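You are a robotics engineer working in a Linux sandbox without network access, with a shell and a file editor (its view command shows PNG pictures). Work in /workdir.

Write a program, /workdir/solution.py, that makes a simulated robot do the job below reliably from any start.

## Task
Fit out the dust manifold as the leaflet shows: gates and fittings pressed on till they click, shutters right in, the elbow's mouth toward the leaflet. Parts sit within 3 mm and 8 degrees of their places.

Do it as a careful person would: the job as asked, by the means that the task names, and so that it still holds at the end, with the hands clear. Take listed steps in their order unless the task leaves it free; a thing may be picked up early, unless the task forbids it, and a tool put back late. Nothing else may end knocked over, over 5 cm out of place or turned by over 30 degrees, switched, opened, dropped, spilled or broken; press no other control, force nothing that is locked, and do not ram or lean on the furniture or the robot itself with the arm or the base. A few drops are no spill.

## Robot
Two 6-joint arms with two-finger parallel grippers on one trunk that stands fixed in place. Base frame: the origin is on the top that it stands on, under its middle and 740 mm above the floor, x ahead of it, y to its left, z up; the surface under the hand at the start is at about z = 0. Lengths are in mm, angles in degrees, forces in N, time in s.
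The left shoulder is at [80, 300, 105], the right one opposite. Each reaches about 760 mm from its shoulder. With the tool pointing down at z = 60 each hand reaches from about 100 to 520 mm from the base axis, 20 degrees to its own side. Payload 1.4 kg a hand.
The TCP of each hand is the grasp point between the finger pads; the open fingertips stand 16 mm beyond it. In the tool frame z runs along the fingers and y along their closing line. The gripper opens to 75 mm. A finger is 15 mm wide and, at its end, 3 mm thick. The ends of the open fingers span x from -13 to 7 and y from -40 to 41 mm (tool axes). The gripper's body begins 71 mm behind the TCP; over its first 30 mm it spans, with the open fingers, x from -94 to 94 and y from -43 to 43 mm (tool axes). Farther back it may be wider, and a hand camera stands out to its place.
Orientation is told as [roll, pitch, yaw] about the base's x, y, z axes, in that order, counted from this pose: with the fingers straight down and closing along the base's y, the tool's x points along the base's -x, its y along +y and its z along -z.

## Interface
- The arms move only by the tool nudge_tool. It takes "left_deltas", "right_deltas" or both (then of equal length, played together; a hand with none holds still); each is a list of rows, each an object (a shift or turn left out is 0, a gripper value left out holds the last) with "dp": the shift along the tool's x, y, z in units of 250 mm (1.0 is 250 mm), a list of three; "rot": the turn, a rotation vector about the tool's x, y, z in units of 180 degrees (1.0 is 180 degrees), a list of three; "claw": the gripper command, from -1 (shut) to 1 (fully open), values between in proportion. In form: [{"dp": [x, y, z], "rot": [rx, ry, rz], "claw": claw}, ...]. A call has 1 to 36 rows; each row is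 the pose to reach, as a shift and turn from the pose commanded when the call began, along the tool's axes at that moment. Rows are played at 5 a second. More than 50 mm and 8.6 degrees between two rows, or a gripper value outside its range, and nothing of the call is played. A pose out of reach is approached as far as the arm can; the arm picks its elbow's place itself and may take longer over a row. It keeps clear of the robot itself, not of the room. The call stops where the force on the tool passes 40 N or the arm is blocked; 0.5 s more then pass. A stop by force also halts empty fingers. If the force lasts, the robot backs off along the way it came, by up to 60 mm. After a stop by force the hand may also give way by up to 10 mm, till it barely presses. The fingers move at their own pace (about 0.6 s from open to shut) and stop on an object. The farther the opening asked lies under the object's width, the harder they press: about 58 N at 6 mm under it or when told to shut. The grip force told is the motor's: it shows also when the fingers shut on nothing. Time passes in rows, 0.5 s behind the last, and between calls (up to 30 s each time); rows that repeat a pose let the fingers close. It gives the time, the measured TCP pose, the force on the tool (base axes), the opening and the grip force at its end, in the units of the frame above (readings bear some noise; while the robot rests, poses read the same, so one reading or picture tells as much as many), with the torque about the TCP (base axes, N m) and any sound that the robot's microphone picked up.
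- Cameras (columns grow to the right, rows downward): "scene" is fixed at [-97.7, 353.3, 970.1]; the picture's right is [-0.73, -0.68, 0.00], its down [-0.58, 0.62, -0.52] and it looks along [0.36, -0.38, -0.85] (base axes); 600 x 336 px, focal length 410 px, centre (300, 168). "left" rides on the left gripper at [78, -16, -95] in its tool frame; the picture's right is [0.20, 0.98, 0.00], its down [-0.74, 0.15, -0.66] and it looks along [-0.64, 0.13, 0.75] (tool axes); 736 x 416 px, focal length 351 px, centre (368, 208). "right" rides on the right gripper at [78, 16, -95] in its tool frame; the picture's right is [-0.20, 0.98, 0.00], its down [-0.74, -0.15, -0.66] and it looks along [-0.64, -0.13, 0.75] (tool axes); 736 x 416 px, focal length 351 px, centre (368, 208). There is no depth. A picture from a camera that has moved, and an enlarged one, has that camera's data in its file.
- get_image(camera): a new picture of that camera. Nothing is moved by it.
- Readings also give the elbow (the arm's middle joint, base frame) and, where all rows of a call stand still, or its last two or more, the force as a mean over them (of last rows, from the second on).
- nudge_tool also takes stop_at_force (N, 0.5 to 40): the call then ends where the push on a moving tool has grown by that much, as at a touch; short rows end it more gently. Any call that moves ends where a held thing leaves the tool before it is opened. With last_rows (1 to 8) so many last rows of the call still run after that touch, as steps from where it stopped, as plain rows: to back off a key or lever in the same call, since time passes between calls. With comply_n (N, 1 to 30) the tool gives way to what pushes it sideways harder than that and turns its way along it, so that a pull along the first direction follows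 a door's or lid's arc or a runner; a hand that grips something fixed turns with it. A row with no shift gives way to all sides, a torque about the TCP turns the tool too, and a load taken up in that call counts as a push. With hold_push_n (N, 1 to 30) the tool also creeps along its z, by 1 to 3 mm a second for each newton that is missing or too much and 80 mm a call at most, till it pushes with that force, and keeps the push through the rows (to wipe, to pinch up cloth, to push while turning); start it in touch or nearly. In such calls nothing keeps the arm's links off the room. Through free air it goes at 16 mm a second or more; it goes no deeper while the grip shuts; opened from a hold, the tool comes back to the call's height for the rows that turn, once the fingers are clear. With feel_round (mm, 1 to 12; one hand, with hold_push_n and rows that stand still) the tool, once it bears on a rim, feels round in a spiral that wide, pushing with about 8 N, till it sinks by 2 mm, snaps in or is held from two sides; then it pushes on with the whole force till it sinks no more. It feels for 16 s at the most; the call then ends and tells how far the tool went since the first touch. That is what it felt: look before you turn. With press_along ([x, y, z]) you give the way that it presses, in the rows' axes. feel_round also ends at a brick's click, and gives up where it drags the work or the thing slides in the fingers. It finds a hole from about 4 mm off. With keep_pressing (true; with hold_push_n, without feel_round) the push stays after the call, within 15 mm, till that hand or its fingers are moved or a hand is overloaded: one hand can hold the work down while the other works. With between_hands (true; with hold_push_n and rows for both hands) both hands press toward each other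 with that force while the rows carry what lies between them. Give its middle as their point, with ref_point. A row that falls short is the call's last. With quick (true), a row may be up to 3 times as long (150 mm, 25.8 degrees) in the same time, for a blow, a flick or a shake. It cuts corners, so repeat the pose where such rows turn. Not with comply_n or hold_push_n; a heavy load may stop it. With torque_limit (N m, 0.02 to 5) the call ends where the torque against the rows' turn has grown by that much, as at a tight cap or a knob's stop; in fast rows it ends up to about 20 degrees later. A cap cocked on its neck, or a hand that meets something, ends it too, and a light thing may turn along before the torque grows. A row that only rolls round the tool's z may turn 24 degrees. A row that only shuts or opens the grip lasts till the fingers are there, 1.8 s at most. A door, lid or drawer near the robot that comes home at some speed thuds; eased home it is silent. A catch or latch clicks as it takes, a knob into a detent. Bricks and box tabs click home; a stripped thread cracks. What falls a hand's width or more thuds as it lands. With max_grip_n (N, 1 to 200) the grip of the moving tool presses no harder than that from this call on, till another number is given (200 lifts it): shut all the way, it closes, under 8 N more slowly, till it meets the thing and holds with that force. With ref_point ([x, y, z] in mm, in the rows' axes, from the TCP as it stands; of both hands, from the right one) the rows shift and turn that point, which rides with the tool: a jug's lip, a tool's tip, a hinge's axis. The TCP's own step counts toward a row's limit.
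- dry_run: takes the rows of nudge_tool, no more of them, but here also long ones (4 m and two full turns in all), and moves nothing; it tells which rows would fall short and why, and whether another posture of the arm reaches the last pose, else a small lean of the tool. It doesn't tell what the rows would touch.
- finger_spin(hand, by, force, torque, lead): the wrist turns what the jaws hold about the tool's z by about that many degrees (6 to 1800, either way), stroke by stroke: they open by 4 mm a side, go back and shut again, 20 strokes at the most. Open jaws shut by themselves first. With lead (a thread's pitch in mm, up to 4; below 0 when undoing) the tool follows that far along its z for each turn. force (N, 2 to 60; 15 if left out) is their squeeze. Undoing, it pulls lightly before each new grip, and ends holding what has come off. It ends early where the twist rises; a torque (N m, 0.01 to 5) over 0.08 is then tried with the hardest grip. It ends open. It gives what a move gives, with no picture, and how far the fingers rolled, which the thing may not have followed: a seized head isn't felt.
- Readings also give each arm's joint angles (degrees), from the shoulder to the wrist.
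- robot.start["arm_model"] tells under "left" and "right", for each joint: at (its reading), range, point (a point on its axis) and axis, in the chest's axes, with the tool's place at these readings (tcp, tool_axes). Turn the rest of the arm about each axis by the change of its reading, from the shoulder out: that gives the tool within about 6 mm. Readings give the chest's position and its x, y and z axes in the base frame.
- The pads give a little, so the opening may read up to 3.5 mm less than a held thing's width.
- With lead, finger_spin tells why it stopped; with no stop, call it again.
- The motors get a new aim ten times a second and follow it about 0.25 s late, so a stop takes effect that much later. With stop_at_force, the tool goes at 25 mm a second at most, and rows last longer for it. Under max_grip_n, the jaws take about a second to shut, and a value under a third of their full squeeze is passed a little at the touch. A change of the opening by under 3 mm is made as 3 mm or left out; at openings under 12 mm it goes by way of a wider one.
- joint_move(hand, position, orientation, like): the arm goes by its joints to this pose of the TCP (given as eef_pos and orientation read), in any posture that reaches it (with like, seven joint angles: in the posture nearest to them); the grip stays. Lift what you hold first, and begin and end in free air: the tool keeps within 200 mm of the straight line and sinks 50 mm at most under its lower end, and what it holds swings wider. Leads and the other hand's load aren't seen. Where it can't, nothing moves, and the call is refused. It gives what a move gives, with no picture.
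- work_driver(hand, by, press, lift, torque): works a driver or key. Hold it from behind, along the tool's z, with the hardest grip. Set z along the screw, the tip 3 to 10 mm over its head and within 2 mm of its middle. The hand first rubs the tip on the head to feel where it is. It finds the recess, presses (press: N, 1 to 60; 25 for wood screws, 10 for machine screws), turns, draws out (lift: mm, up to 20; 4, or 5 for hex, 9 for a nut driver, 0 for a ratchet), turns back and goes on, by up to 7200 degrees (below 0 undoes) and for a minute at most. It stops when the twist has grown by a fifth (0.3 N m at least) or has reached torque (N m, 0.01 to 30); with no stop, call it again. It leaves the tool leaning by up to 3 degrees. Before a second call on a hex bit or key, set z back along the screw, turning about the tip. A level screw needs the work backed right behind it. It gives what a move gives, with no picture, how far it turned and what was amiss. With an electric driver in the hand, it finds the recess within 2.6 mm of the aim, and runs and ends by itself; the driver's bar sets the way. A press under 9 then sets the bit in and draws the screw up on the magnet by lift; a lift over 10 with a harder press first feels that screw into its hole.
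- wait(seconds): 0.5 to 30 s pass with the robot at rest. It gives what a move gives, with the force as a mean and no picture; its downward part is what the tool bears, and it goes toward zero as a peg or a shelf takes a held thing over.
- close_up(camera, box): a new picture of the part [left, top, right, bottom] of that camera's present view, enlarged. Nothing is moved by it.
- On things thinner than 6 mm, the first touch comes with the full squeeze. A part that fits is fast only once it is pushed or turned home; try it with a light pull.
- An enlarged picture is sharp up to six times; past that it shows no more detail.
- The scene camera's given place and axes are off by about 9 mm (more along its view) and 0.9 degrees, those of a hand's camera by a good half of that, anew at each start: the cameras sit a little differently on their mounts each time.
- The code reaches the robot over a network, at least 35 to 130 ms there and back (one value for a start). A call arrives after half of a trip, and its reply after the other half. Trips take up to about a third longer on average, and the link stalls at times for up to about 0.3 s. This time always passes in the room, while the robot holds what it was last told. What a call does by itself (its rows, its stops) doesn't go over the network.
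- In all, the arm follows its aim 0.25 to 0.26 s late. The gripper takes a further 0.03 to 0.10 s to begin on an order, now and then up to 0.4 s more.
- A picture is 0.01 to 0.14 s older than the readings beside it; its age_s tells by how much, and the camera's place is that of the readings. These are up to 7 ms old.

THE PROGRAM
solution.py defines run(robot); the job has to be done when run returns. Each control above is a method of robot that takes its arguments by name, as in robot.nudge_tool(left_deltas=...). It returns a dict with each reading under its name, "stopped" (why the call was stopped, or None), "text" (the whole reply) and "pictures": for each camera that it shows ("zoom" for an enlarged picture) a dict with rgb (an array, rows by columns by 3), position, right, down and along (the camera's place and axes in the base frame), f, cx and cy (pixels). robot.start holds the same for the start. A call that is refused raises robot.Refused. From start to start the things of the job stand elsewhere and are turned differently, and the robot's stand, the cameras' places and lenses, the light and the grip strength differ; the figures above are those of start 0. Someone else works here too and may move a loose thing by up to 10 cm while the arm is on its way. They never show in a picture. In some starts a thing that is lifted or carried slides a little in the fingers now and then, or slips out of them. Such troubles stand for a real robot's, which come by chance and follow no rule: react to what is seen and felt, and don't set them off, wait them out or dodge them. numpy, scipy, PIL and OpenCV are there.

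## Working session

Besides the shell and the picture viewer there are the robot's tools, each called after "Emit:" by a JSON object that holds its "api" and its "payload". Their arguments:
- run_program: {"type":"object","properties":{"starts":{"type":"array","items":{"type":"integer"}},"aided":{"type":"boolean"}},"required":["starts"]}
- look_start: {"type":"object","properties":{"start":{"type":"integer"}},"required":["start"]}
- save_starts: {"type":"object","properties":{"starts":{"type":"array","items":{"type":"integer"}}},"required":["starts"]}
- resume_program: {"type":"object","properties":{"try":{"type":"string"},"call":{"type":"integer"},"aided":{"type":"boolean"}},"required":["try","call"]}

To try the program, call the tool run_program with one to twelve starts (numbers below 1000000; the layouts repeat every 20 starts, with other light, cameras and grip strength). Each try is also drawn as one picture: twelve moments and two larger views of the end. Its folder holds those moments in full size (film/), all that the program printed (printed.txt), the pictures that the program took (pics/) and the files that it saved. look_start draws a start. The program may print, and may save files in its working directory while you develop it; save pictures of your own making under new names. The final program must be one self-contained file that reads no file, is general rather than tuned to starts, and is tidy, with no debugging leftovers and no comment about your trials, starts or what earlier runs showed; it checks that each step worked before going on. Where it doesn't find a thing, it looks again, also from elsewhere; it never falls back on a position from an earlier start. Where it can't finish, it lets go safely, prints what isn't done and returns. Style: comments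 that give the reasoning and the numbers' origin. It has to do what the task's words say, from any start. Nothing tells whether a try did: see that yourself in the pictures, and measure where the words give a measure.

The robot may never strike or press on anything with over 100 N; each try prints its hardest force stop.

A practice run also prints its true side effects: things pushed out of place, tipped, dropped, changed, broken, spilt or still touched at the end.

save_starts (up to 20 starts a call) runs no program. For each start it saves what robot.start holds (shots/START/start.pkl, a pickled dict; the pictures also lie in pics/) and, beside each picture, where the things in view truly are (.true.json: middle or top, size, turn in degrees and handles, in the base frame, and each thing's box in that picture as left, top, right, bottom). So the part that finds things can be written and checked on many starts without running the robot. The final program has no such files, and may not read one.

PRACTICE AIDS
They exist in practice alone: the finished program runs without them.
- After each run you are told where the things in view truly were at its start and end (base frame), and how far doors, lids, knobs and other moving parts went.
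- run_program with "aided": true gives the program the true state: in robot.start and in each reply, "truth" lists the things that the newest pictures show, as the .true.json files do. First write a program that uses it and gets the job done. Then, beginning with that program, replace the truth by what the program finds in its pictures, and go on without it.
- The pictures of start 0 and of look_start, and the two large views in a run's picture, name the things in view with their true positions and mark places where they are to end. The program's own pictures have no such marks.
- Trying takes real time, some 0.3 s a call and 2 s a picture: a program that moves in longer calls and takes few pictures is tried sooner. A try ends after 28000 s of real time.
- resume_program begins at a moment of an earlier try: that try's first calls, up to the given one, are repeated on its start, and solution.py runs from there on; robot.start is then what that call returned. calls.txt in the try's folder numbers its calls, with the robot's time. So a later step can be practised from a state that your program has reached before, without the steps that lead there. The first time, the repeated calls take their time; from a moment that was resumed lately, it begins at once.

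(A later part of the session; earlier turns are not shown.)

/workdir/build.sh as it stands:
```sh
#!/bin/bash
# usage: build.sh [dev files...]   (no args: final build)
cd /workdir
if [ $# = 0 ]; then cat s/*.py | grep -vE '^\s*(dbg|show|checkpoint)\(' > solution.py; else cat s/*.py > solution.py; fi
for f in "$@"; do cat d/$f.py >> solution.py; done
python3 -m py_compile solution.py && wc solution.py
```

Emit:
{"api": "run_program", "payload": {"starts": [76,96,36,15,13,53,55,57,62,64,66,79], "aided": true}}

```text
start 76: the program ran to its end; ended at 6387 s after 2812 calls; force stops 0; side effects: none; picture: runs/031_start76/film.png
truly, at the start (base frame, mm): gate shutter middle [254.0, -187.0, 10.0], turned -96.0 degrees; gate shutter middle [250.0, -340.0, 10.0], turned -80.0 degrees; gate shutter middle [146.0, 18.0, 10.0], turned 95.0 degrees; gate shutter middle [267.0, -640.0, 10.0], turned 154.0 degrees; red blast gate middle [378.0, -280.0, 25.0], turned 168.0 degrees; black elbow middle [511.0, 126.0, 23.0], turned -64.0 degrees; yellow blast gate middle [388.0, -116.0, 25.0], turned 101.0 degrees; grey reducer middle [635.0, -623.0, 21.0], turned -70.0 degrees; green blast gate middle [270.0, -490.0, 25.0], turned -69.0 degrees; ribbed hose cuff middle [132.0, 141.0, 27.0], turned 61.0 degrees; blanking cap middle [55.0, -459.0, 12.0], turned 32.0 degrees; model slat middle [346.0, 409.0, 5.0], turned 0.0 degrees; model slat middle [354.0, 456.0, 5.0], turned 0.0 degrees; model slat middle [342.0, 503.0, 5.0], turned 0.0 degrees; leaflet middle [656.0, -259.0, 133.0], turned -87.0 degrees; forked post middle [180.0, 461.0, 10.0], turned 0.0 degrees
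truly, at the end (base frame, mm): gate shutter middle [458.0, -385.0, 88.0], turned -90.0 degrees; gate shutter middle [457.0, -205.0, 88.0], turned -90.0 degrees; gate shutter middle [458.0, -115.0, 88.0], turned -91.0 degrees; gate shutter middle [457.0, -295.0, 88.0], turned -90.0 degrees; red blast gate middle [470.0, -115.0, 82.0], turned -90.0 degrees; yellow blast gate middle [470.0, -205.0, 82.0], turned -90.0 degrees; grey reducer middle [470.0, -205.0, 120.0], turned -90.0 degrees; green blast gate middle [470.0, -295.0, 82.0], turned -90.0 degrees; ribbed hose cuff middle [470.0, -295.0, 116.0], turned -22.0 degrees; blue blast gate middle [470.0, -385.0, 82.0], turned -90.0 degrees; blanking cap middle [470.0, -385.0, 101.0], turned 65.0 degrees; model slat middle [346.0, 409.0, 5.0], turned 0.0 degrees; model slat middle [354.0, 456.0, 5.0], turned 0.0 degrees; model slat middle [342.0, 503.0, 5.0], turned 0.0 degrees; forked post middle [180.0, 461.0, 10.0], turned 0.0 degrees; pointed infill middle [380.0, -746.0, 10.0], turned 0.0 degrees
Setback: the right arm was stopped: stopped in row 6 (right hand): the held thing left the tool; the commanded pose is now the measured one.
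Setback: it cannot be made out which way round the green gate lies.
Setback: the left arm was stopped: stopped in row 5 (left hand): the held thing left the tool; the commanded pose is now the measured one.
Setback: the right arm was stopped: stopped in row 9 (right hand): the held thing left the tool; the commanded pose is now the measured one.
Setback: the right arm was stopped: stopped in row 9 (right hand): the held thing left the tool; the commanded pose is now the measured one.
Setback: the black elbow is not where it was.
Setback: the left arm was stopped: stopped in row 4 (left hand): the held thing left the tool; the commanded pose is now the measured one.
Setback: no way is found to take the black elbow.
Setback: no way is found to take the black elbow.
Setback: no way is found to take the black elbow.
Setback: no way is found to take the black elbow.
Setback: no way is found to take the black elbow.
Setback: no way is found to take the black elbow.
Setback: no way is found to take the black elbow.
Setback: no way is found to take the black elbow.
Setback: no way is found to take the black elbow.
Setback: no way is found to take the black elbow.
Setback: no way is found to take the black elbow.
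Setback: no way is found to take the black elbow.
Setback: no way is found to take the black elbow.
Setback: no way is found to take the black elbow.
Setback: no way is found to take the black elbow.
Setback: no way is found to take the black elbow.
Setback: no way is found to take the black elbow.
Setback: no way is found to take the black elbow.
Setback: no way is found to take the black elbow.
Setback: no way is found to take the black elbow.
Setback: no way is found to take the black elbow.
Setback: the black elbow is not where it was.
Setback: no way is found to take the black elbow.
Setback: no way is found to take the black elbow.
Giving up: there were too many setbacks.
Not done: 1 black elbow not fitted; the shutter at the red port was not seen to be right in; the shutter at the yellow port was not seen to be right in; the shutter at the green port was not seen to be right in; the shutter at the blue port was not seen to be right in.
2812 6386.5 5096 690

start 96: the program ran to its end; ended at 2522 s after 1151 calls; force stops 0; side effects: none; picture: runs/031_start96/film.png
truly, at the start (base frame, mm): gate shutter middle [254.0, -187.0, 10.0], turned -96.0 degrees; gate shutter middle [250.0, -340.0, 10.0], turned -80.0 degrees; gate shutter middle [146.0, 18.0, 10.0], turned 95.0 degrees; gate shutter middle [267.0, -640.0, 10.0], turned 154.0 degrees; red blast gate middle [378.0, -280.0, 25.0], turned 168.0 degrees; black elbow middle [511.0, 126.0, 23.0], turned -64.0 degrees; yellow blast gate middle [388.0, -116.0, 25.0], turned 101.0 degrees; grey reducer middle [635.0, -623.0, 21.0], turned -70.0 degrees; ribbed hose cuff middle [132.0, 141.0, 27.0], turned 61.0 degrees; blue blast gate middle [227.0, -106.0, 25.0], turned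 -69.0 degrees; blanking cap middle [55.0, -459.0, 12.0], turned 32.0 degrees; model slat middle [346.0, 409.0, 5.0], turned 0.0 degrees; model slat middle [354.0, 456.0, 5.0], turned 0.0 degrees; model slat middle [342.0, 503.0, 5.0], turned 0.0 degrees; leaflet middle [656.0, -259.0, 133.0], turned -87.0 degrees; forked post middle [180.0, 461.0, 10.0], turned 0.0 degrees
truly, at the end (base frame, mm): gate shutter middle [458.0, -385.0, 88.0], turned -90.0 degrees; gate shutter middle [458.0, -115.0, 88.0], turned -90.0 degrees; gate shutter middle [458.0, -205.0, 88.0], turned -90.0 degrees; gate shutter middle [458.0, -295.0, 88.0], turned -90.0 degrees; red blast gate middle [470.0, -115.0, 82.0], turned -90.0 degrees; black elbow middle [480.0, -115.0, 126.0], turned -91.0 degrees; yellow blast gate middle [470.0, -205.0, 82.0], turned -90.0 degrees; grey reducer middle [470.0, -205.0, 120.0], turned -161.0 degrees; green blast gate middle [470.0, -295.0, 82.0], turned -90.0 degrees; ribbed hose cuff middle [470.0, -295.0, 116.0], turned -27.0 degrees; blue blast gate middle [470.0, -385.0, 82.0], turned -90.0 degrees; blanking cap middle [470.0, -385.0, 101.0], turned -58.0 degrees; model slat middle [346.0, 409.0, 5.0], turned 0.0 degrees; model slat middle [354.0, 456.0, 5.0], turned 0.0 degrees; model slat middle [342.0, 503.0, 5.0], turned 0.0 degrees; forked post middle [180.0, 461.0, 10.0], turned 0.0 degrees
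Setback: the right arm was stopped: stopped in row 8 (right hand): the held thing left the tool; the commanded pose is now the measured one.
solution.py:2137: UserWarning: Gimbal lock detected. Setting third angle to zero since it is not possible to uniquely determine all angles.
  worker.carry_out(move)
Setback: the steel shutter is not where it was.
Setback: the right arm was stopped: stopped in row 6 (right hand): the held thing left the tool; the commanded pose is now the measured one.
Setback: the right arm was stopped: stopped in row 5 (right hand): the held thing left the tool; the commanded pose is now the measured one.
Setback: the left arm was stopped: stopped in row 10 (left hand): the held thing left the tool; the commanded pose is now the measured one.
  [735] heard: thud
Setback: the right arm was stopped: stopped in row 8 (right hand): the held thing left the tool; the commanded pose is now the measured one.
  [792] heard: thud
Setback: the left arm was stopped: stopped in row 12 (left hand): the held thing left the tool; the commanded pose is now the measured one.
Setback: no way is found to take the black elbow.
Setback: no way is found to take the black elbow.
Setback: no way is found to take the black elbow.
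Setback: the left arm was stopped: left hand out of reach, approached as far as the arm can.
Setback: no way is found to take the black elbow.
Setback: the left arm was stopped: stopped in row 5 (left hand): the held thing left the tool; the commanded pose is now the measured one.
Setback: the black elbow is not where it was.
Setback: the fingers missed the black elbow.
The manifold is fitted out.
1151 2521.4 2484 320

start 36: the program ran to its end; ended at 2538 s after 1183 calls; force stops 0; side effects: none; picture: runs/031_start36/film.png
truly, at the start (base frame, mm): gate shutter middle [254.0, -187.0, 10.0], turned -96.0 degrees; gate shutter middle [146.0, 18.0, 10.0], turned 95.0 degrees; gate shutter middle [267.0, -640.0, 10.0], turned 154.0 degrees; red blast gate middle [378.0, -280.0, 25.0], turned 168.0 degrees; black elbow middle [511.0, 126.0, 23.0], turned -64.0 degrees; yellow blast gate middle [388.0, -116.0, 25.0], turned 101.0 degrees; grey reducer middle [635.0, -623.0, 21.0], turned -70.0 degrees; green blast gate middle [270.0, -490.0, 25.0], turned -69.0 degrees; ribbed hose cuff middle [132.0, 141.0, 27.0], turned 61.0 degrees; blue blast gate middle [227.0, -106.0, 25.0], turned -69.0 degrees; blanking cap middle [55.0, -459.0, 12.0], turned 32.0 degrees; model slat middle [346.0, 409.0, 5.0], turned 0.0 degrees; model slat middle [354.0, 456.0, 5.0], turned 0.0 degrees; model slat middle [342.0, 503.0, 5.0], turned 0.0 degrees; leaflet middle [656.0, -259.0, 133.0], turned -87.0 degrees; forked post middle [180.0, 461.0, 10.0], turned 0.0 degrees
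truly, at the end (base frame, mm): gate shutter middle [458.0, -115.0, 88.0], turned -90.0 degrees; gate shutter middle [457.0, -385.0, 88.0], turned -90.0 degrees; gate shutter middle [458.0, -205.0, 88.0], turned -91.0 degrees; gate shutter middle [458.0, -295.0, 88.0], turned -90.0 degrees; red blast gate middle [470.0, -115.0, 82.0], turned -90.0 degrees; black elbow middle [480.0, -115.0, 126.0], turned -91.0 degrees; yellow blast gate middle [470.0, -205.0, 82.0], turned -90.0 degrees; grey reducer middle [572.0, -492.0, 20.0], turned -71.0 degrees; green blast gate middle [470.0, -295.0, 82.0], turned -90.0 degrees; ribbed hose cuff middle [470.0, -295.0, 116.0], turned -23.0 degrees; blue blast gate middle [470.0, -385.0, 82.0], turned -90.0 degrees; blanking cap middle [470.0, -385.0, 101.0], turned -104.0 degrees; model slat middle [346.0, 409.0, 5.0], turned 0.0 degrees; model slat middle [354.0, 456.0, 5.0], turned 0.0 degrees; model slat middle [342.0, 503.0, 5.0], turned 0.0 degrees; forked post middle [180.0, 461.0, 10.0], turned 0.0 degrees
Setback: the right arm was stopped: stopped in row 4 (right hand): the held thing left the tool; the commanded pose is now the measured one.
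Setback: the right arm was stopped: stopped in row 5 (right hand): the held thing left the tool; the commanded pose is now the measured one.
  [593] heard: thud
Setback: the right arm was stopped: stopped in row 18 (right hand): the held thing left the tool; the commanded pose is now the measured one.
Setback: the right arm was stopped: stopped in row 6 (right hand): the held thing left the tool; the commanded pose is now the measured one.
Setback: the right arm was stopped: stopped in row 5 (right hand): the held thing left the tool; the commanded pose is now the measured one.
Setback: no way is found to take the grey reducer.
Setback: no way is found to take the grey reducer.
Setback: no way is found to drag the grey reducer into the open.
Setback: no way is found to take the grey reducer.
Setback: no way is found to take the grey reducer.
Setback: no way is found to take the grey reducer.
Setback: no way is found to take the grey reducer.
Setback: no way is found to drag the grey reducer into the open.
Setback: no way is found to take the grey reducer.
Setback: no way is found to take the grey reducer.
Setback: no way is found to take the grey reducer.
Setback: no way is found to take the grey reducer.
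Setback: no way is found to drag the grey reducer into the open.
Setback: no way is found to take the grey reducer.
Setback: no way is found to take the grey reducer.
Setback: no way is found to take the grey reducer.
Setback: no way is found to take the grey reducer.
Setback: no way is found to drag the grey reducer into the open.
Setback: no way is found to take the grey reducer.
Setback: no way is found to take the grey reducer.
Setback: no way is found to take the grey reducer.
Setback: no way is found to take the grey reducer.
Setback: no way is found to drag the grey reducer into the open.
Setback: no way is found to take the grey reducer.
Setback: no way is found to take the grey reducer.
Setback: no way is found to take the grey reducer.
Giving up: there were too many setbacks.
Not done: 1 grey reducer not fitted; the shutter at the red port was not seen to be right in; the shutter at the yellow port was not seen to be right in; the shutter at the green port was not seen to be right in; the shutter at the blue port was not seen to be right in.
1183 2538.0 2360 281

start 15: the program ran to its end; ended at 3686 s after 1689 calls; force stops 0; side effects: none; picture: runs/031_start15/film.png
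truly, at the start (base frame, mm): gate shutter middle [250.0, 147.0, 10.0], turned -124.0 degrees; gate shutter middle [313.0, -18.0, 10.0], turned -78.0 degrees; gate shutter middle [312.0, 476.0, 10.0], turned -118.0 degrees; gate shutter middle [239.0, -214.0, 10.0], turned -46.0 degrees; black elbow middle [497.0, 391.0, 23.0], turned 146.0 degrees; yellow blast gate middle [383.0, 84.0, 25.0], turned -65.0 degrees; grey reducer middle [504.0, -295.0, 21.0], turned 141.0 degrees; green blast gate middle [379.0, -242.0, 25.0], turned -137.0 degrees; ribbed hose cuff middle [248.0, 235.0, 27.0], turned 120.0 degrees; blue blast gate middle [339.0, 294.0, 25.0], turned -78.0 degrees; blanking cap middle [196.0, -10.0, 12.0], turned -73.0 degrees; pointed infill middle [380.0, -446.0, 10.0], turned 0.0 degrees; pointed infill middle [500.0, -446.0, 10.0], turned 0.0 degrees; under bar middle [438.0, -496.0, 10.0], turned 0.0 degrees; under bar middle [438.0, -540.0, 10.0], turned 0.0 degrees; halved infill middle [265.0, -530.0, 10.0], turned -90.0 degrees
truly, at the end (base frame, mm): gate shutter middle [458.0, -85.0, 88.0], turned -90.0 degrees; gate shutter middle [458.0, 185.0, 88.0], turned -90.0 degrees; gate shutter middle [458.0, 95.0, 88.0], turned -90.0 degrees; gate shutter middle [458.0, 5.0, 88.0], turned -90.0 degrees; red blast gate middle [470.0, 185.0, 82.0], turned -90.0 degrees; black elbow middle [480.0, 185.0, 126.0], turned -91.0 degrees; yellow blast gate middle [470.0, 95.0, 82.0], turned -90.0 degrees; grey reducer middle [470.0, 95.0, 120.0], turned 133.0 degrees; green blast gate middle [470.0, 5.0, 82.0], turned -90.0 degrees; ribbed hose cuff middle [470.0, 5.0, 116.0], turned 45.0 degrees; blue blast gate middle [470.0, -85.0, 82.0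], turned -90.0 degrees; blanking cap middle [470.0, -85.0, 101.0], turned -163.0 degrees; pointed infill middle [380.0, -446.0, 10.0], turned 0.0 degrees; halved infill middle [265.0, -530.0, 10.0], turned -90.0 degrees; under bar middle [438.0, -496.0, 10.0], turned 0.0 degrees; under bar middle [438.0, -540.0, 10.0], turned 0.0 degrees
Setback: the steel shutter is not where it was.
Setback: the black elbow is not where it was.
Setback: the black elbow is not where it was.
Setback: the left arm was stopped: stopped in row 6 (left hand): the held thing left the tool; the commanded pose is now the measured one.
Setback: no way is found to take the black elbow.
Setback: no way is found to take the black elbow.
Setback: no way is found to take the black elbow.
Setback: the black elbow is not where it was.
Setback: the black elbow is not where it was.
Setback: the black elbow is not where it was.
Setback: no way is found to take the black elbow.
Setback: the black elbow is not where it was.
Setback: no way is found to take the black elbow.
Setback: the black elbow is not where it was.
Setback: the left arm was stopped: stopped in row 7 (left hand): the held thing left the tool; the commanded pose is now the measured one.
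Setback: the left arm was stopped: stopped in row 7 (left hand): the held thing left the tool; the commanded pose is now the measured one.
The manifold is fitted out.
1689 3685.5 3073 369

start 13: the program ran to its end; ended at 2680 s after 1194 calls; force stops 0; side effects: none; picture: runs/031_start13/film.png
truly, at the start (base frame, mm): gate shutter middle [323.0, -64.0, 10.0], turned -123.0 degrees; gate shutter middle [280.0, -142.0, 10.0], turned -90.0 degrees; gate shutter middle [226.0, 195.0, 10.0], turned -60.0 degrees; gate shutter middle [237.0, -390.0, 10.0], turned -55.0 degrees; red blast gate middle [268.0, -216.0, 25.0], turned -82.0 degrees; black elbow middle [560.0, 176.0, 23.0], turned 165.0 degrees; yellow blast gate middle [343.0, 40.0, 25.0], turned -92.0 degrees; green blast gate middle [376.0, -329.0, 25.0], turned 62.0 degrees; ribbed hose cuff middle [436.0, 257.0, 27.0], turned -164.0 degrees; blue blast gate middle [323.0, 125.0, 25.0], turned -76.0 degrees; blanking cap middle [578.0, -455.0, 12.0], turned -109.0 degrees; leaflet middle [658.0, -154.0, 133.0], turned -92.0 degrees; model slat middle [346.0, 559.0, 5.0], turned 0.0 degrees; model slat middle [354.0, 606.0, 5.0], turned 0.0 degrees; pointed infill middle [500.0, -596.0, 10.0], turned 0.0 degrees; under bar middle [438.0, -646.0, 10.0], turned 0.0 degrees
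truly, at the end (base frame, mm): gate shutter middle [458.0, 35.0, 88.0], turned -90.0 degrees; gate shutter middle [458.0, -235.0, 88.0], turned -90.0 degrees; gate shutter middle [458.0, -145.0, 88.0], turned -90.0 degrees; gate shutter middle [458.0, -55.0, 88.0], turned -90.0 degrees; red blast gate middle [470.0, 35.0, 82.0], turned -90.0 degrees; black elbow middle [480.0, 35.0, 126.0], turned -89.0 degrees; yellow blast gate middle [470.0, -55.0, 82.0], turned -90.0 degrees; grey reducer middle [470.0, -55.0, 120.0], turned -116.0 degrees; green blast gate middle [470.0, -145.0, 82.0], turned -90.0 degrees; ribbed hose cuff middle [470.0, -145.0, 116.0], turned -105.0 degrees; blue blast gate middle [470.0, -235.0, 82.0], turned -90.0 degrees; blanking cap middle [470.0, -235.0, 101.0], turned -33.0 degrees; model slat middle [346.0, 559.0, 5.0], turned 0.0 degrees; pointed infill middle [380.0, -596.0, 10.0], turned 0.0 degrees; model slat middle [354.0, 606.0, 5.0], turned 0.0 degrees; pointed infill middle [500.0, -596.0, 10.0], turned 0.0 degrees
Setback: the white cap has slid too far in the fingers.
Setback: the black elbow cannot be made out in the hand.
Setback: the black elbow is not where it was.
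Setback: the black elbow is not where it was.
Setback: the black elbow is not where it was.
Setback: the black elbow is not where it was.
Setback: the black elbow is not where it was.
Setback: the black elbow is not where it was.
Setback: the left arm was stopped: stopped in row 6 (left hand): the held thing left the tool; the commanded pose is now the measured one.
Setback: the black elbow is not where it was.
Setback: the left arm was stopped: stopped in row 5 (left hand): the held thing left the tool; the commanded pose is now the measured one.
Setback: the left arm finds no way.
The manifold is fitted out.
1194 2679.9 2453 306

start 53: the program ran to its end; ended at 1344 s after 658 calls; force stops 0; side effects: none; picture: runs/031_start53/film.png
truly, at the start (base frame, mm): gate shutter middle [323.0, -64.0, 10.0], turned -123.0 degrees; gate shutter middle [226.0, 195.0, 10.0], turned -60.0 degrees; gate shutter middle [237.0, -390.0, 10.0], turned -55.0 degrees; red blast gate middle [268.0, -216.0, 25.0], turned -82.0 degrees; black elbow middle [560.0, 176.0, 23.0], turned 165.0 degrees; yellow blast gate middle [343.0, 40.0, 25.0], turned -92.0 degrees; grey reducer middle [239.0, -502.0, 21.0], turned -102.0 degrees; green blast gate middle [376.0, -329.0, 25.0], turned 62.0 degrees; ribbed hose cuff middle [436.0, 257.0, 27.0], turned -164.0 degrees; blue blast gate middle [323.0, 125.0, 25.0], turned -76.0 degrees; blanking cap middle [578.0, -455.0, 12.0], turned -109.0 degrees; leaflet middle [658.0, -154.0, 133.0], turned -92.0 degrees; model slat middle [346.0, 559.0, 5.0], turned 0.0 degrees; pointed infill middle [380.0, -596.0, 10.0], turned 0.0 degrees; model slat middle [354.0, 606.0, 5.0], turned 0.0 degrees; pointed infill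 middle [500.0, -596.0, 10.0], turned 0.0 degrees
truly, at the end (base frame, mm): gate shutter middle [458.0, -235.0, 88.0], turned -90.0 degrees; gate shutter middle [458.0, -55.0, 88.0], turned -90.0 degrees; gate shutter middle [458.0, -145.0, 88.0], turned -90.0 degrees; gate shutter middle [458.0, 35.0, 88.0], turned -90.0 degrees; red blast gate middle [470.0, 35.0, 82.0], turned -90.0 degrees; black elbow middle [480.0, 35.0, 126.0], turned -89.0 degrees; yellow blast gate middle [470.0, -55.0, 82.0], turned -90.0 degrees; grey reducer middle [470.0, -55.0, 120.0], turned -119.0 degrees; green blast gate middle [470.0, -145.0, 82.0], turned -90.0 degrees; ribbed hose cuff middle [470.0, -145.0, 116.0], turned 144.0 degrees; blue blast gate middle [470.0, -235.0, 82.0], turned -90.0 degrees; blanking cap middle [470.0, -235.0, 101.0], turned -105.0 degrees; model slat middle [346.0, 559.0, 5.0], turned 0.0 degrees; pointed infill middle [380.0, -596.0, 10.0], turned 0.0 degrees; model slat middle [354.0, 606.0, 5.0], turned 0.0 degrees; forked post middle [180.0, 611.0, 10.0], turned 0.0 degrees
Setback: the right arm was stopped: stopped in row 5 (right hand): the held thing left the tool; the commanded pose is now the measured one.
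The manifold is fitted out.
658 1344.0 1555 182

start 55: the program ran to its end; ended at 1393 s after 657 calls; force stops 0; side effects: none; picture: runs/031_start55/film.png
truly, at the start (base frame, mm): gate shutter middle [250.0, 147.0, 10.0], turned -124.0 degrees; gate shutter middle [313.0, -18.0, 10.0], turned -78.0 degrees; gate shutter middle [312.0, 476.0, 10.0], turned -118.0 degrees; gate shutter middle [239.0, -214.0, 10.0], turned -46.0 degrees; red blast gate middle [353.0, -100.0, 25.0], turned -104.0 degrees; black elbow middle [497.0, 391.0, 23.0], turned 146.0 degrees; yellow blast gate middle [383.0, 84.0, 25.0], turned -65.0 degrees; grey reducer middle [504.0, -295.0, 21.0], turned 141.0 degrees; green blast gate middle [379.0, -242.0, 25.0], turned -137.0 degrees; ribbed hose cuff middle [248.0, 235.0, 27.0], turned 120.0 degrees; blue blast gate middle [339.0, 294.0, 25.0], turned -78.0 degrees; blanking cap middle [196.0, -10.0, 12.0], turned -73.0 degrees; pointed infill middle [380.0, -446.0, 10.0], turned 0.0 degrees; pointed infill middle [500.0, -446.0, 10.0], turned 0.0 degrees; under bar middle [438.0, -496.0, 10.0], turned 0.0 degrees; under bar middle [438.0, -540.0, 10.0], turned 0.0 degrees
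truly, at the end (base frame, mm): gate shutter middle [458.0, -85.0, 88.0], turned -90.0 degrees; gate shutter middle [458.0, 185.0, 88.0], turned -90.0 degrees; gate shutter middle [458.0, 95.0, 88.0], turned -90.0 degrees; gate shutter middle [458.0, 5.0, 88.0], turned -90.0 degrees; red blast gate middle [470.0, 185.0, 82.0], turned -90.0 degrees; black elbow middle [480.0, 185.0, 126.0], turned -90.0 degrees; yellow blast gate middle [470.0, 95.0, 82.0], turned -90.0 degrees; grey reducer middle [470.0, 95.0, 120.0], turned -163.0 degrees; green blast gate middle [470.0, 5.0, 82.0], turned -90.0 degrees; ribbed hose cuff middle [470.0, 5.0, 116.0], turned 46.0 degrees; blue blast gate middle [470.0, -85.0, 82.0], turned -90.0 degrees; blanking cap middle [470.0, -85.0, 101.0], turned -163.0 degrees; pointed infill middle [380.0, -446.0, 10.0], turned 0.0 degrees; halved infill middle [265.0, -530.0, 10.0], turned -90.0 degrees; under bar middle [438.0, -496.0, 10.0], turned 0.0 degrees; under bar middle [438.0, -540.0, 10.0], turned 0.0 degrees
Setback: the blue gate is not where it was.
The manifold is fitted out.
657 1393.3 1623 169

start 57: the program ran to its end; ended at 1443 s after 726 calls; force stops 0; side effects: none; picture: runs/031_start57/film.png
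truly, at the start (base frame, mm): gate shutter middle [276.0, -70.0, 10.0], turned -90.0 degrees; gate shutter middle [206.0, -226.0, 10.0], turned -131.0 degrees; gate shutter middle [304.0, 186.0, 10.0], turned 160.0 degrees; red blast gate middle [321.0, -240.0, 25.0], turned 82.0 degrees; black elbow middle [447.0, 176.0, 23.0], turned 57.0 degrees; yellow blast gate middle [384.0, -67.0, 25.0], turned -149.0 degrees; green blast gate middle [321.0, -372.0, 25.0], turned -160.0 degrees; ribbed hose cuff middle [145.0, -38.0, 27.0], turned 19.0 degrees; blue blast gate middle [330.0, 58.0, 25.0], turned 65.0 degrees; blanking cap middle [465.0, -439.0, 12.0], turned -180.0 degrees; model slat middle [346.0, 509.0, 5.0], turned 0.0 degrees; model slat middle [354.0, 556.0, 5.0], turned 0.0 degrees; leaflet middle [652.0, -139.0, 133.0], turned -94.0 degrees; model slat middle [342.0, 603.0, 5.0], turned 0.0 degrees; forked post middle [180.0, 561.0, 10.0], turned 0.0 degrees; pointed infill middle [500.0, -646.0, 10.0], turned 0.0 degrees
truly, at the end (base frame, mm): gate shutter middle [457.0, -285.0, 88.0], turned -91.0 degrees; gate shutter middle [458.0, -15.0, 88.0], turned -91.0 degrees; gate shutter middle [458.0, -105.0, 88.0], turned -90.0 degrees; gate shutter middle [458.0, -195.0, 88.0], turned -90.0 degrees; red blast gate middle [470.0, -15.0, 82.0], turned -90.0 degrees; black elbow middle [480.0, -15.0, 126.0], turned -91.0 degrees; yellow blast gate middle [470.0, -105.0, 82.0], turned -90.0 degrees; grey reducer middle [470.0, -105.0, 120.0], turned -136.0 degrees; green blast gate middle [470.0, -195.0, 82.0], turned -90.0 degrees; ribbed hose cuff middle [470.0, -195.0, 116.0], turned -69.0 degrees; blue blast gate middle [470.0, -285.0,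 82.0], turned -90.0 degrees; blanking cap middle [470.0, -285.0, 101.0], turned 120.0 degrees; model slat middle [346.0, 509.0, 5.0], turned 0.0 degrees; model slat middle [354.0, 556.0, 5.0], turned 0.0 degrees; forked post middle [180.0, 561.0, 10.0], turned 0.0 degrees; model slat middle [342.0, 603.0, 5.0], turned 0.0 degrees
The manifold is fitted out.
726 1442.6 1640 187

start 62: the program ran to its end; ended at 1408 s after 704 calls; force stops 0; side effects: none; picture: runs/031_start62/film.png
truly, at the start (base frame, mm): gate shutter middle [242.0, 118.0, 10.0], turned 2.0 degrees; gate shutter middle [226.0, -28.0, 10.0], turned -87.0 degrees; gate shutter middle [311.0, 427.0, 10.0], turned -84.0 degrees; gate shutter middle [260.0, -316.0, 10.0], turned -178.0 degrees; red blast gate middle [339.0, -58.0, 25.0], turned -80.0 degrees; black elbow middle [428.0, 340.0, 23.0], turned -41.0 degrees; yellow blast gate middle [363.0, 97.0, 25.0], turned 45.0 degrees; grey reducer middle [452.0, -198.0, 21.0], turned 11.0 degrees; green blast gate middle [353.0, -173.0, 25.0], turned 113.0 degrees; ribbed hose cuff middle [522.0, 438.0, 27.0], turned 92.0 degrees; blue blast gate middle [255.0, 249.0, 25.0], turned -132.0 degrees; blanking cap middle [503.0, -345.0, 12.0], turned 126.0 degrees; pointed infill middle [380.0, -446.0, 10.0], turned 0.0 degrees; pointed infill middle [500.0, -446.0, 10.0], turned 0.0 degrees; under bar middle [438.0, -496.0, 10.0], turned 0.0 degrees; under bar middle [438.0, -540.0, 10.0], turned 0.0 degrees
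truly, at the end (base frame, mm): gate shutter middle [458.0, -85.0, 88.0], turned -90.0 degrees; gate shutter middle [458.0, 95.0, 88.0], turned -90.0 degrees; gate shutter middle [458.0, 185.0, 88.0], turned -89.0 degrees; gate shutter middle [458.0, 5.0, 88.0], turned -90.0 degrees; red blast gate middle [470.0, 185.0, 82.0], turned -89.0 degrees; black elbow middle [480.0, 185.0, 126.0], turned -89.0 degrees; yellow blast gate middle [470.0, 95.0, 82.0], turned -90.0 degrees; grey reducer middle [470.0, 95.0, 120.0], turned -180.0 degrees; green blast gate middle [470.0, 5.0, 82.0], turned -90.0 degrees; ribbed hose cuff middle [470.0, 5.0, 116.0], turned 77.0 degrees; blue blast gate middle [470.0, -85.0, 82.0], turned -90.0 degrees; blanking cap middle [470.0, -85.0, 101.0], turned 155.0 degrees; pointed infill middle [380.0, -446.0, 10.0], turned 0.0 degrees; halved infill middle [265.0, -530.0, 10.0], turned -90.0 degrees; under bar middle [438.0, -496.0, 10.0], turned 0.0 degrees; under bar middle [438.0, -540.0, 10.0], turned 0.0 degrees
The manifold is fitted out.
704 1407.7 1622 178

start 64: the program ran to its end; ended at 1010 s after 487 calls; force stops 0; side effects: none; picture: runs/031_start64/film.png
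truly, at the start (base frame, mm): gate shutter middle [260.0, 61.0, 10.0], turned -73.0 degrees; gate shutter middle [188.0, -59.0, 10.0], turned -101.0 degrees; gate shutter middle [164.0, 224.0, 10.0], turned 10.0 degrees; gate shutter middle [161.0, -239.0, 10.0], turned -101.0 degrees; red blast gate middle [319.0, -25.0, 25.0], turned 175.0 degrees; black elbow middle [391.0, 367.0, 23.0], turned 27.0 degrees; yellow blast gate middle [277.0, 199.0, 25.0], turned 124.0 degrees; grey reducer middle [318.0, -321.0, 21.0], turned -166.0 degrees; green blast gate middle [298.0, -143.0, 25.0], turned -110.0 degrees; ribbed hose cuff middle [282.0, 310.0, 27.0], turned 62.0 degrees; blue blast gate middle [404.0, 260.0, 25.0], turned 156.0 degrees; blanking cap middle [411.0, -395.0, 12.0], turned -84.0 degrees; pointed infill middle [450.0, -496.0, 10.0], turned 0.0 degrees; pointed infill middle [330.0, -496.0, 10.0], turned 0.0 degrees; under bar middle [388.0, -546.0, 10.0], turned 0.0 degrees; under bar middle [388.0, -590.0, 10.0], turned 0.0 degrees
truly, at the end (base frame, mm): gate shutter middle [408.0, -135.0, 88.0], turned -90.0 degrees; gate shutter middle [408.0, 136.0, 88.0], turned -94.0 degrees; gate shutter middle [408.0, -45.0, 88.0], turned -90.0 degrees; gate shutter middle [165.0, -325.0, 10.0], turned -95.0 degrees; red blast gate middle [420.0, 135.0, 82.0], turned -93.0 degrees; black elbow middle [391.0, 367.0, 23.0], turned 27.0 degrees; yellow blast gate middle [420.0, 45.0, 82.0], turned -90.0 degrees; grey reducer middle [318.0, -321.0, 21.0], turned -166.0 degrees; green blast gate middle [420.0, -45.0, 82.0], turned -90.0 degrees; ribbed hose cuff middle [282.0, 310.0, 27.0], turned 62.0 degrees; blue blast gate middle [420.0, -135.0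, 82.0], turned -90.0 degrees; blanking cap middle [411.0, -395.0, 12.0], turned -84.0 degrees; pointed infill middle [330.0, -496.0, 10.0], turned 0.0 degrees; under bar middle [388.0, -546.0, 10.0], turned 0.0 degrees; pointed infill middle [450.0, -496.0, 10.0], turned 0.0 degrees; halved infill middle [215.0, -580.0, 10.0], turned -90.0 degrees
  [385] heard: pop
The red gate has come off.
Setback: the steel shutter is not where it was.
Setback: no way is found to take the steel shutter.
Setback: no way is found to take the steel shutter.
Setback: no way is found to take the steel shutter.
Setback: no way is found to drag the steel shutter into the open.
Setback: no way is found to take the steel shutter.
Setback: no way is found to take the steel shutter.
Setback: no way is found to take the steel shutter.
Setback: no way is found to take the steel shutter.
Setback: no way is found to drag the steel shutter into the open.
Setback: no way is found to take the steel shutter.
Setback: no way is found to take the steel shutter.
Setback: no way is found to take the steel shutter.
Setback: the steel shutter is not where it was.
Setback: no way is found to drag the steel shutter into the open.
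Setback: no way is found to take the steel shutter.
Setback: no way is found to take the steel shutter.
Setback: no way is found to take the steel shutter.
Setback: no way is found to take the steel shutter.
Setback: no way is found to drag the steel shutter into the open.
Setback: no way is found to take the steel shutter.
Setback: no way is found to take the steel shutter.
Setback: no way is found to take the steel shutter.
Setback: no way is found to take the steel shutter.
Setback: no way is found to drag the steel shutter into the open.
Setback: no way is found to take the steel shutter.
Setback: no way is found to take the steel shutter.
Setback: no way is found to take the steel shutter.
Setback: no way is found to take the steel shutter.
Setback: no way is found to drag the steel shutter into the open.
Setback: no way is found to take the steel shutter.
Giving up: there were too many setbacks.
Not done: 1 steel shutter not fitted; 1 black elbow not fitted; 1 grey reducer not fitted; 1 orange cuff not fitted; 1 white cap not fitted; the shutter at the red port was not seen to be right in; the shutter at the yellow port was not seen to be right in; the shutter at the green port was not seen to be right in; the shutter at the blue port was not seen to be right in.
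487 1010.4 1251 161

start 66: the program ran to its end; ended at 2383 s after 1109 calls; force stops 0; side effects: none; picture: runs/031_start66/film.png
truly, at the start (base frame, mm): gate shutter middle [327.0, 78.0, 10.0], turned -96.0 degrees; gate shutter middle [213.0, -21.0, 10.0], turned 178.0 degrees; gate shutter middle [311.0, 442.0, 10.0], turned 25.0 degrees; gate shutter middle [274.0, -219.0, 10.0], turned -152.0 degrees; red blast gate middle [325.0, -18.0, 25.0], turned 153.0 degrees; black elbow middle [585.0, 467.0, 23.0], turned -129.0 degrees; yellow blast gate middle [337.0, 238.0, 25.0], turned -101.0 degrees; grey reducer middle [499.0, -384.0, 21.0], turned -177.0 degrees; green blast gate middle [439.0, -208.0, 25.0], turned -63.0 degrees; ribbed hose cuff middle [188.0, 198.0, 27.0], turned -54.0 degrees; blue blast gate middle [449.0, 322.0, 25.0], turned -42.0 degrees; blanking cap middle [550.0, -250.0, 12.0], turned -4.0 degrees; pointed infill middle [380.0, -446.0, 10.0], turned 0.0 degrees; pointed infill middle [500.0, -446.0, 10.0], turned 0.0 degrees; under bar middle [438.0, -496.0, 10.0], turned 0.0 degrees; under bar middle [438.0, -540.0, 10.0], turned 0.0 degrees
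truly, at the end (base frame, mm): gate shutter middle [458.0, 95.0, 88.0], turned -90.0 degrees; gate shutter middle [458.0, 185.0, 88.0], turned -90.0 degrees; gate shutter middle [458.0, -85.0, 88.0], turned -90.0 degrees; gate shutter middle [458.0, 5.0, 88.0], turned -90.0 degrees; red blast gate middle [470.0, 185.0, 82.0], turned -90.0 degrees; black elbow middle [480.0, 184.0, 126.0], turned -94.0 degrees; yellow blast gate middle [470.0, 95.0, 82.0], turned -90.0 degrees; grey reducer middle [470.0, 95.0, 120.0], turned -108.0 degrees; green blast gate middle [470.0, 5.0, 82.0], turned -90.0 degrees; ribbed hose cuff middle [470.0, 5.0, 116.0], turned -109.0 degrees; blue blast gate middle [470.0, -85.0, 82.0], turned -90.0 degrees; blanking cap middle [470.0, -85.0, 101.0], turned 13.0 degrees; pointed infill middle [380.0, -446.0, 10.0], turned 0.0 degrees; under bar middle [438.0, -496.0, 10.0], turned 0.0 degrees; under bar middle [438.0, -540.0, 10.0], turned 0.0 degrees; pointed infill middle [500.0, -446.0, 10.0], turned 0.0 degrees
Setback: the left arm was stopped: stopped in row 10 (left hand): the held thing left the tool; the commanded pose is now the measured one.
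Setback: the steel shutter does not go into its seat.
Setback: the left arm was stopped: stopped in row 6 (left hand): the held thing left the tool; the commanded pose is now the measured one.
Setback: no way is found to take the black elbow.
Setback: no way is found to take the black elbow.
Setback: the black elbow is not where it was.
Setback: the black elbow is not where it was.
Setback: no way is found to take the black elbow.
The manifold is fitted out.
1109 2383.4 2267 272

start 79: the program ran to its end; ended at 1596 s after 748 calls; force stops 0; side effects: none; picture: runs/031_start79/film.png
truly, at the start (base frame, mm): gate shutter middle [199.0, 112.0, 10.0], turned 93.0 degrees; gate shutter middle [261.0, -8.0, 10.0], turned -122.0 degrees; gate shutter middle [252.0, 344.0, 10.0], turned -163.0 degrees; red blast gate middle [375.0, 2.0, 25.0], turned 137.0 degrees; black elbow middle [450.0, 325.0, 23.0], turned 138.0 degrees; yellow blast gate middle [342.0, 149.0, 25.0], turned 8.0 degrees; grey reducer middle [566.0, -284.0, 21.0], turned 3.0 degrees; green blast gate middle [476.0, -266.0, 25.0], turned 179.0 degrees; ribbed hose cuff middle [494.0, 436.0, 27.0], turned 145.0 degrees; blue blast gate middle [239.0, 195.0, 25.0], turned -66.0 degrees; blanking cap middle [324.0, -323.0, 12.0], turned -92.0 degrees; pointed infill middle [380.0, -446.0, 10.0], turned 0.0 degrees; pointed infill middle [500.0, -446.0, 10.0], turned 0.0 degrees; under bar middle [438.0, -496.0, 10.0], turned 0.0 degrees; under bar middle [438.0, -540.0, 10.0], turned 0.0 degrees; halved infill middle [265.0, -530.0, 10.0], turned -90.0 degrees
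truly, at the end (base frame, mm): gate shutter middle [457.0, -85.0, 88.0], turned -90.0 degrees; gate shutter middle [458.0, 185.0, 88.0], turned -90.0 degrees; gate shutter middle [458.0, 95.0, 88.0], turned -90.0 degrees; gate shutter middle [458.0, 5.0, 88.0], turned -91.0 degrees; red blast gate middle [470.0, 185.0, 82.0], turned -90.0 degrees; black elbow middle [480.0, 185.0, 126.0], turned -89.0 degrees; yellow blast gate middle [470.0, 95.0, 82.0], turned -90.0 degrees; grey reducer middle [470.0, 95.0, 120.0], turned -92.0 degrees; green blast gate middle [470.0, 5.0, 82.0], turned -90.0 degrees; ribbed hose cuff middle [470.0, 5.0, 116.0], turned 124.0 degrees; blue blast gate middle [470.0, -85.0, 82.0], turned -90.0 degrees; blanking cap middle [470.0, -85.0, 101.0], turned -1.0 degrees; pointed infill middle [380.0, -446.0, 10.0], turned 0.0 degrees; halved infill middle [265.0, -530.0, 10.0], turned -90.0 degrees; under bar middle [438.0, -496.0, 10.0], turned 0.0 degrees; under bar middle [438.0, -540.0, 10.0], turned 0.0 degrees
Setback: the right arm was stopped: stopped in row 11 (right hand): the held thing left the tool; the commanded pose is now the measured one.
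Setback: the white cap is not where it was.
Setback: the grey reducer is not where it was.
The manifold is fitted out.
748 1595.9 1748 205
```

```bash
cd /workdir && grep -nE "^== |SETBACK|rake" runs/031_start64/debug.txt | cut -c1-220 | head -30
```

```text
21:== green gate right lean 22 width 56 to green [419.63 -44.69  57.2    0.     0.     0.03] from [ 296.69 -140.61    1.98   -0.41    0.74  -19.74]
43:== red gate left lean 22 width 56 to red [419.55 135.31  57.2    0.     0.     0.03] from [319.78 -28.49   1.16  -0.42  -0.52 -94.62]
64:== yellow gate right lean 42 width 56 to None [292.25 214.7    0.     0.     0.   -89.64] from [ 274.75  197.59    0.68   -1.04   -0.42 -146.2 ]
75:== yellow gate left lean 22 width 56 to yellow [419.59  45.31  57.2    0.     0.     0.03] from [295.75 221.63   4.05  -0.55   0.66 -89.33]
94:== blue gate left lean 10 width 56 to None [268.29 175.38   0.     0.     0.    81.29] from [ 403.5   264.36    3.17   -0.67    0.49 -114.2 ]
104:== blue gate right lean 22 width 56 to blue [ 419.68 -134.69   57.2     0.      0.      0.03] from [267.88 175.08   0.04   0.69   0.4   80.76]
126:== steel shutter right lean 22 width 25.6 to blue [ 370.18 -134.71   78.5     0.      0.      0.03] from [217.63  40.29  -4.52   0.72   0.24  16.7 ]
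145:== steel shutter right lean 22 width 25.6 to green [370.13 -44.71  78.5    0.     0.     0.03] from [169.68 185.65   0.44   0.58  -1.1  100.13]
172:== steel shutter left lean 30 width 12.0 to None [209.38 -90.61   0.     0.     0.   -30.02] from [148.23 -58.34   1.    -0.58   0.86 -11.7 ]
182:== steel shutter left lean 22 width 25.6 to red [370.05 135.29  78.5    0.     0.     0.03] from [209.12 -91.6    3.38  -1.48  -0.38 -30.5 ]
210:== red gate left lean 22 width 56 to red [419.55 135.31  57.2    0.     0.     0.03] from [419.55 135.31  57.2    0.     0.     0.03]
221:== steel shutter right lean -40 width 25.6 to None [ 227.2  -112.69    0.      0.      0.    -57.89] from [ 124.96 -238.88   -3.04    1.48   -0.52  -10.04]
223:[411] SETBACK the steel shutter is not where it was
225:[411] SETBACK no way is found to take the steel shutter
227:[415] SETBACK no way is found to take the steel shutter
229:[417] SETBACK no way is found to take the steel shutter
231:[420] SETBACK no way is found to drag the steel shutter into the open
233:[420] SETBACK no way is found to take the steel shutter
235:[424] SETBACK no way is found to take the steel shutter
237:[429] SETBACK no way is found to take the steel shutter
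239:[431] SETBACK no way is found to take the steel shutter
241:[434] SETBACK no way is found to drag the steel shutter into the open
243:[434] SETBACK no way is found to take the steel shutter
245:[437] SETBACK no way is found to take the steel shutter
247:[440] SETBACK no way is found to take the steel shutter
249:== steel shutter right lean -22 width 12.0 to None [ 227.84   21.44    0.      0.      0.   -131.67] from [ 197.36 -329.38   -2.34    0.01    0.21  175.51]
251:[446] SETBACK the steel shutter is not where it was
253:[446] SETBACK no way is found to drag the steel shutter into the open
255:[446] SETBACK no way is found to take the steel shutter
257:[452] SETBACK no way is found to take the steel shutter
```

```bash
cd /workdir && cat sh.py; cat dl.py; cat res.py
```

```text
# usage: sh.py RUN views(a-b or a,b,c) [labels|all] [cols] : montage of the fits shown
import sys;exec(open('/workdir/dl.py').read())
K=make_kinds();M={k:v.mesh for k,v in K.items()};M['collar']=Mesh(collar_skin());M['manifold']=manifold_mesh()
want=set(n for w in sys.argv[2].split(',') for n in range(int(w.split('-')[0]),int(w.split('-')[-1])+1));L=load(sys.argv[1],False);labels=sys.argv[3].split(',') if len(sys.argv)>3 and sys.argv[3]!='all' else None
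S={e[2]['view']:e[2] for e in L if e[1]=='note:show'};ims=[]
for v in views(sys.argv[1],want):
    s=S.get(v.n,dict(label='look',poses=[]))
    if v.n in want and (labels is None or s['label'] in labels):
        ims.append(label(cv2.resize(draw(v,[(M[n],P,c) for (n,P),c in zip(s['poses'],[(255,0,255),(0,255,255),(0,255,0)])]),(736,416)),f"{v.n} {s['label']}"))
cols=int(sys.argv[4]) if len(sys.argv)>4 else 3
print(len(ims));save(ims[:cols*cols+cols],cols=cols,w=min(736,1600//cols))
# development: load the library and helpers
import glob,pickle,time,os,sys,json
for f in sorted(glob.glob('/workdir/s/*.py')): exec(compile(open(f).read(),f,'exec'))
np.set_printoptions(precision=2,suppress=True,linewidth=170)
def load(run,decode=True):
    f=(glob.glob(f'/workdir/runs/{run}/log.pkl') or sorted(glob.glob(f'/workdir/runs/{run}*/log.pkl')))[0];out=[]
    with open(f,'rb') as h:
        while True:
            try: e=pickle.load(h)
            except EOFError: break
            if decode:
              for p in e[3].get('pictures',{}).values(): p['rgb']=cv2.imdecode(np.frombuffer(p['rgb'],np.uint8),1)
            out.append(e)
    return out
def draw(view,items,k=1,flip=True):
    im=cv2.resize(np.clip(view.image,0,255).astype(np.uint8),None,fx=k,fy=k,interpolation=cv2.INTER_CUBIC)
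    for n,it in enumerate(items):
        m,P=it[:2];col=it[2] if len(it)>2 else (255,0,255)
        e=Edges(view,m,P,[(a[0],a[1]) for j,a in enumerate(items) if j!=n] if len(items)<4 else (),most=3000)
        for u in (e.place(P)[0]+.5)*k-.5 if len(e.at) else []: cv2.circle(im,tuple(np.round(u*16).astype(int).tolist()),10,col,-1,cv2.LINE_AA,4)
    return np.ascontiguousarray(im[::-1,::-1]) if flip else im
def label(im,text): return cv2.putText(np.ascontiguousarray(im),text,(4,14),0,.45,(255,0,255),1,cv2.LINE_AA)
def save(ims,path='/workdir/tmp/m.png',cols=2,w=None):
    if w: ims=[cv2.resize(i,(w,int(i.shape[0]*w/i.shape[1])),interpolation=cv2.INTER_AREA) for i in ims]
    H=max(i.shape[0] for i in ims);W=max(i.shape[1] for i in ims);R=-(-len(ims)//cols);M=np.zeros((H*R,W*min(cols,len(ims)),3),np.uint8)
    for k,i in enumerate(ims): M[k//cols*H:k//cols*H+i.shape[0],k%cols*W:k%cols*W+i.shape[1]]=i
    cv2.imwrite(path,M[:,:,::-1])
def euler(T): return np.r_[T[:3,3],Rotation.from_matrix(T[:3,:3]).as_euler('xyz',degrees=True)]
def views(run,want=None):
    """the logged looks: View with .n,.arm,.info,.truth; .final = pose by the last calibration"""
    L=load(run,False);out=[];cal=([e[2] for e in L if e[1]=='note:calib'] or [None])[-1];phase='cal'
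    for n,name,kw,r in L:
        if 'pictures' in r and name in('get_image','close_up'): pic=r['pictures'].get('zoom') or r['pictures'][kw['camera']];truth=r.get('truth')
        if name=='note:search': phase='search'
        if name=="note:look" and (want is None or n in want):
            pic=dict(pic,rgb=cv2.imdecode(np.frombuffer(pic["rgb"],np.uint8),1))
            v=View(pic,kw['camera']);side=1 if kw['arm']=='left' else -1;v.blank(gripper_skins(side,kw['opening']),kw['tool'])
            v.n,v.arm,v.info,v.truth,v.side,v.phase,v.rgb=n,kw['arm'],kw,truth,side,phase,pic['rgb'];v.manifold=cal and cal['manifold'];out.append(v)
    return out
def calviews(run):
    """views with the pose given by the run's last calibration"""
    L=load(run,False);cal=[e[2] for e in L if e[1]=='note:calib'][-1];V=views(run);things={}
    for e in L:
        for t in e[3].get('truth',[]): things[(t['name'],tuple(t['centre']))]=t
    for v in V:
        k=int(v.side<0);x=cal['values'][9*k:9*k+9]
        v.pose=tool_pose(v.side,v.info['bare']+x[:6])@twist(np.r_[0,0,0,x[6:]],np.zeros(3))@cal['mounts'][k];v.things=list(things.values())
    return V
def kind_of(name):
    for key,k,c in (('shutter','shutter','steel'),('gate','gate',name.split()[0]),('elbow','elbow','black'),('reducer','reducer','grey'),('cuff','cuff','orange'),('blanking','cap','white')):
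        if key in name: return k,c
    return None,None
def silhouette(v,mesh,P):
    m=np.zeros(v.blind.shape,np.uint8)
    for tri in np.round(v.pixels(mesh.facing(inv(v.pose)@P))*8).astype(np.int32): cv2.fillConvexPoly(m,tri,1,8,3)
    return m
class FakeArm(Arm):
    def __init__(s,side): s.side=side;s.name='left' if side>0 else 'right';s.offset=np.zeros(6);s.part=s.grip=s.mount=None;s.opening=2.;s.bare=home(s)
def all_parts(K): return sum(make_stages(K),[])
def fake_scout(run,K):
    L=load(run,False);cal=[e[2] for e in L if e[1]=='note:calib'][-1];V=calviews(run)
    arms=[FakeArm(1),FakeArm(-1)]
    for k,a in enumerate(arms): a.mount=cal['mounts'][k];a.offset=cal['values'][9*k:9*k+6];a.lens=View(dict(f=V[0].f,cx=368,cy=208,rgb=np.zeros((416,736,3),np.uint8)),np.eye(4))
    S=Planner(arms,all_parts(K));S.calibration.values=cal['values'];S.calibration.sightings=[(0,)]*5+[(1,)]*5
    class F: pass
    fits=[]
    for v in V:
        if v.phase=='cal': f=F();f.view=v;f.pose=v.manifold;fits.append(f)
    S.leaflet=placed(find_leaflet(fits[:10]),LEAFLET)
    return S,V
def pose_arms(S,v):
    a=S.arms[int(v.side<0)];a.bare=v.info['bare'];a.opening=v.info['opening'];o=a.partner;o.bare=home(o)-o.offset;return a
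def restore(run,label=None,K=None):
    st=[e[2]['state'] for e in load(run,False) if e[1]=='note:checkpoint' and (label is None or e[2]['label']==label)][-1]
    K=K or make_kinds();arms=[FakeArm(1),FakeArm(-1)];S=Worker(arms,all_parts(K))
    for a,s in zip(arms,st['arms']):
        vars(a).update(s);a.part=None if s['held'] is None else S.parts[s['held']];a.lens=View(dict(f=s['f'],cx=368,cy=208,rgb=np.zeros((416,736,3),np.uint8)),np.eye(4))
    for p,s in zip(S.parts,st['parts']):
        vars(p).update(s)
        vars(p).pop("port",None)
        if p.move: m=Move.__new__(Move);vars(m).update(p.move,part=p,arm=arms[p.move['arm']]);p.move=m
    S.calibration.values,S.calibration.mounts,S.calibration.sightings,S.leaflet=st['values'],st['mounts'],st['sightings'],st['leaflet'];S.random.bit_generator.state=st['random']
    return S
def dbg(*a): pass
def show(*a): pass
def restore_at(st,K):
    arms=[FakeArm(1),FakeArm(-1)];S=Worker(arms,all_parts(K))
    for a,s in zip(arms,st['arms']):
        vars(a).update(s);a.part=None if s['held'] is None else S.parts[s['held']];a.lens=View(dict(f=s['f'],cx=368,cy=208,rgb=np.zeros((416,736,3),np.uint8)),np.eye(4))
    for p,s in zip(S.parts,st['parts']):
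        vars(p).update(s)
        if p.move: m=Move.__new__(Move);vars(m).update(p.move,part=p,arm=arms[p.move['arm']]);p.move=m
    S.calibration.values,S.calibration.mounts,S.calibration.sightings,S.leaflet=st['values'],st['mounts'],st['sightings'],st['leaflet'];S.random.bit_generator.state=st['random']
    return S
def states(run): return [e[2]['state'] for e in load(run,False) if e[1]=='note:checkpoint']
# usage: res.py RUN [checkpoint call or -1] [moves] : writes d/blob.py, builds, prints the call to resume at
import sys;exec(open('/workdir/dl.py').read())
import base64,zlib
C=[e[2] for e in load(sys.argv[1],False) if e[1]=='note:checkpoint'];n=int(sys.argv[2]) if len(sys.argv)>2 else -1
c=[c for c in C if n<0 or c['state']['n']<=n][-1]
open('/workdir/d/blob.py','w').write(f"BLOB={base64.b64encode(zlib.compress(pickle.dumps(c['state'])))!r}\nMOVES={sys.argv[3] if len(sys.argv)>3 else 99}\n")
os.system('/workdir/build.sh dev blob '+(sys.argv[4] if len(sys.argv)>4 else 'go'));print('resume',sys.argv[1],'at',c['state']['n'],c['label'])
```

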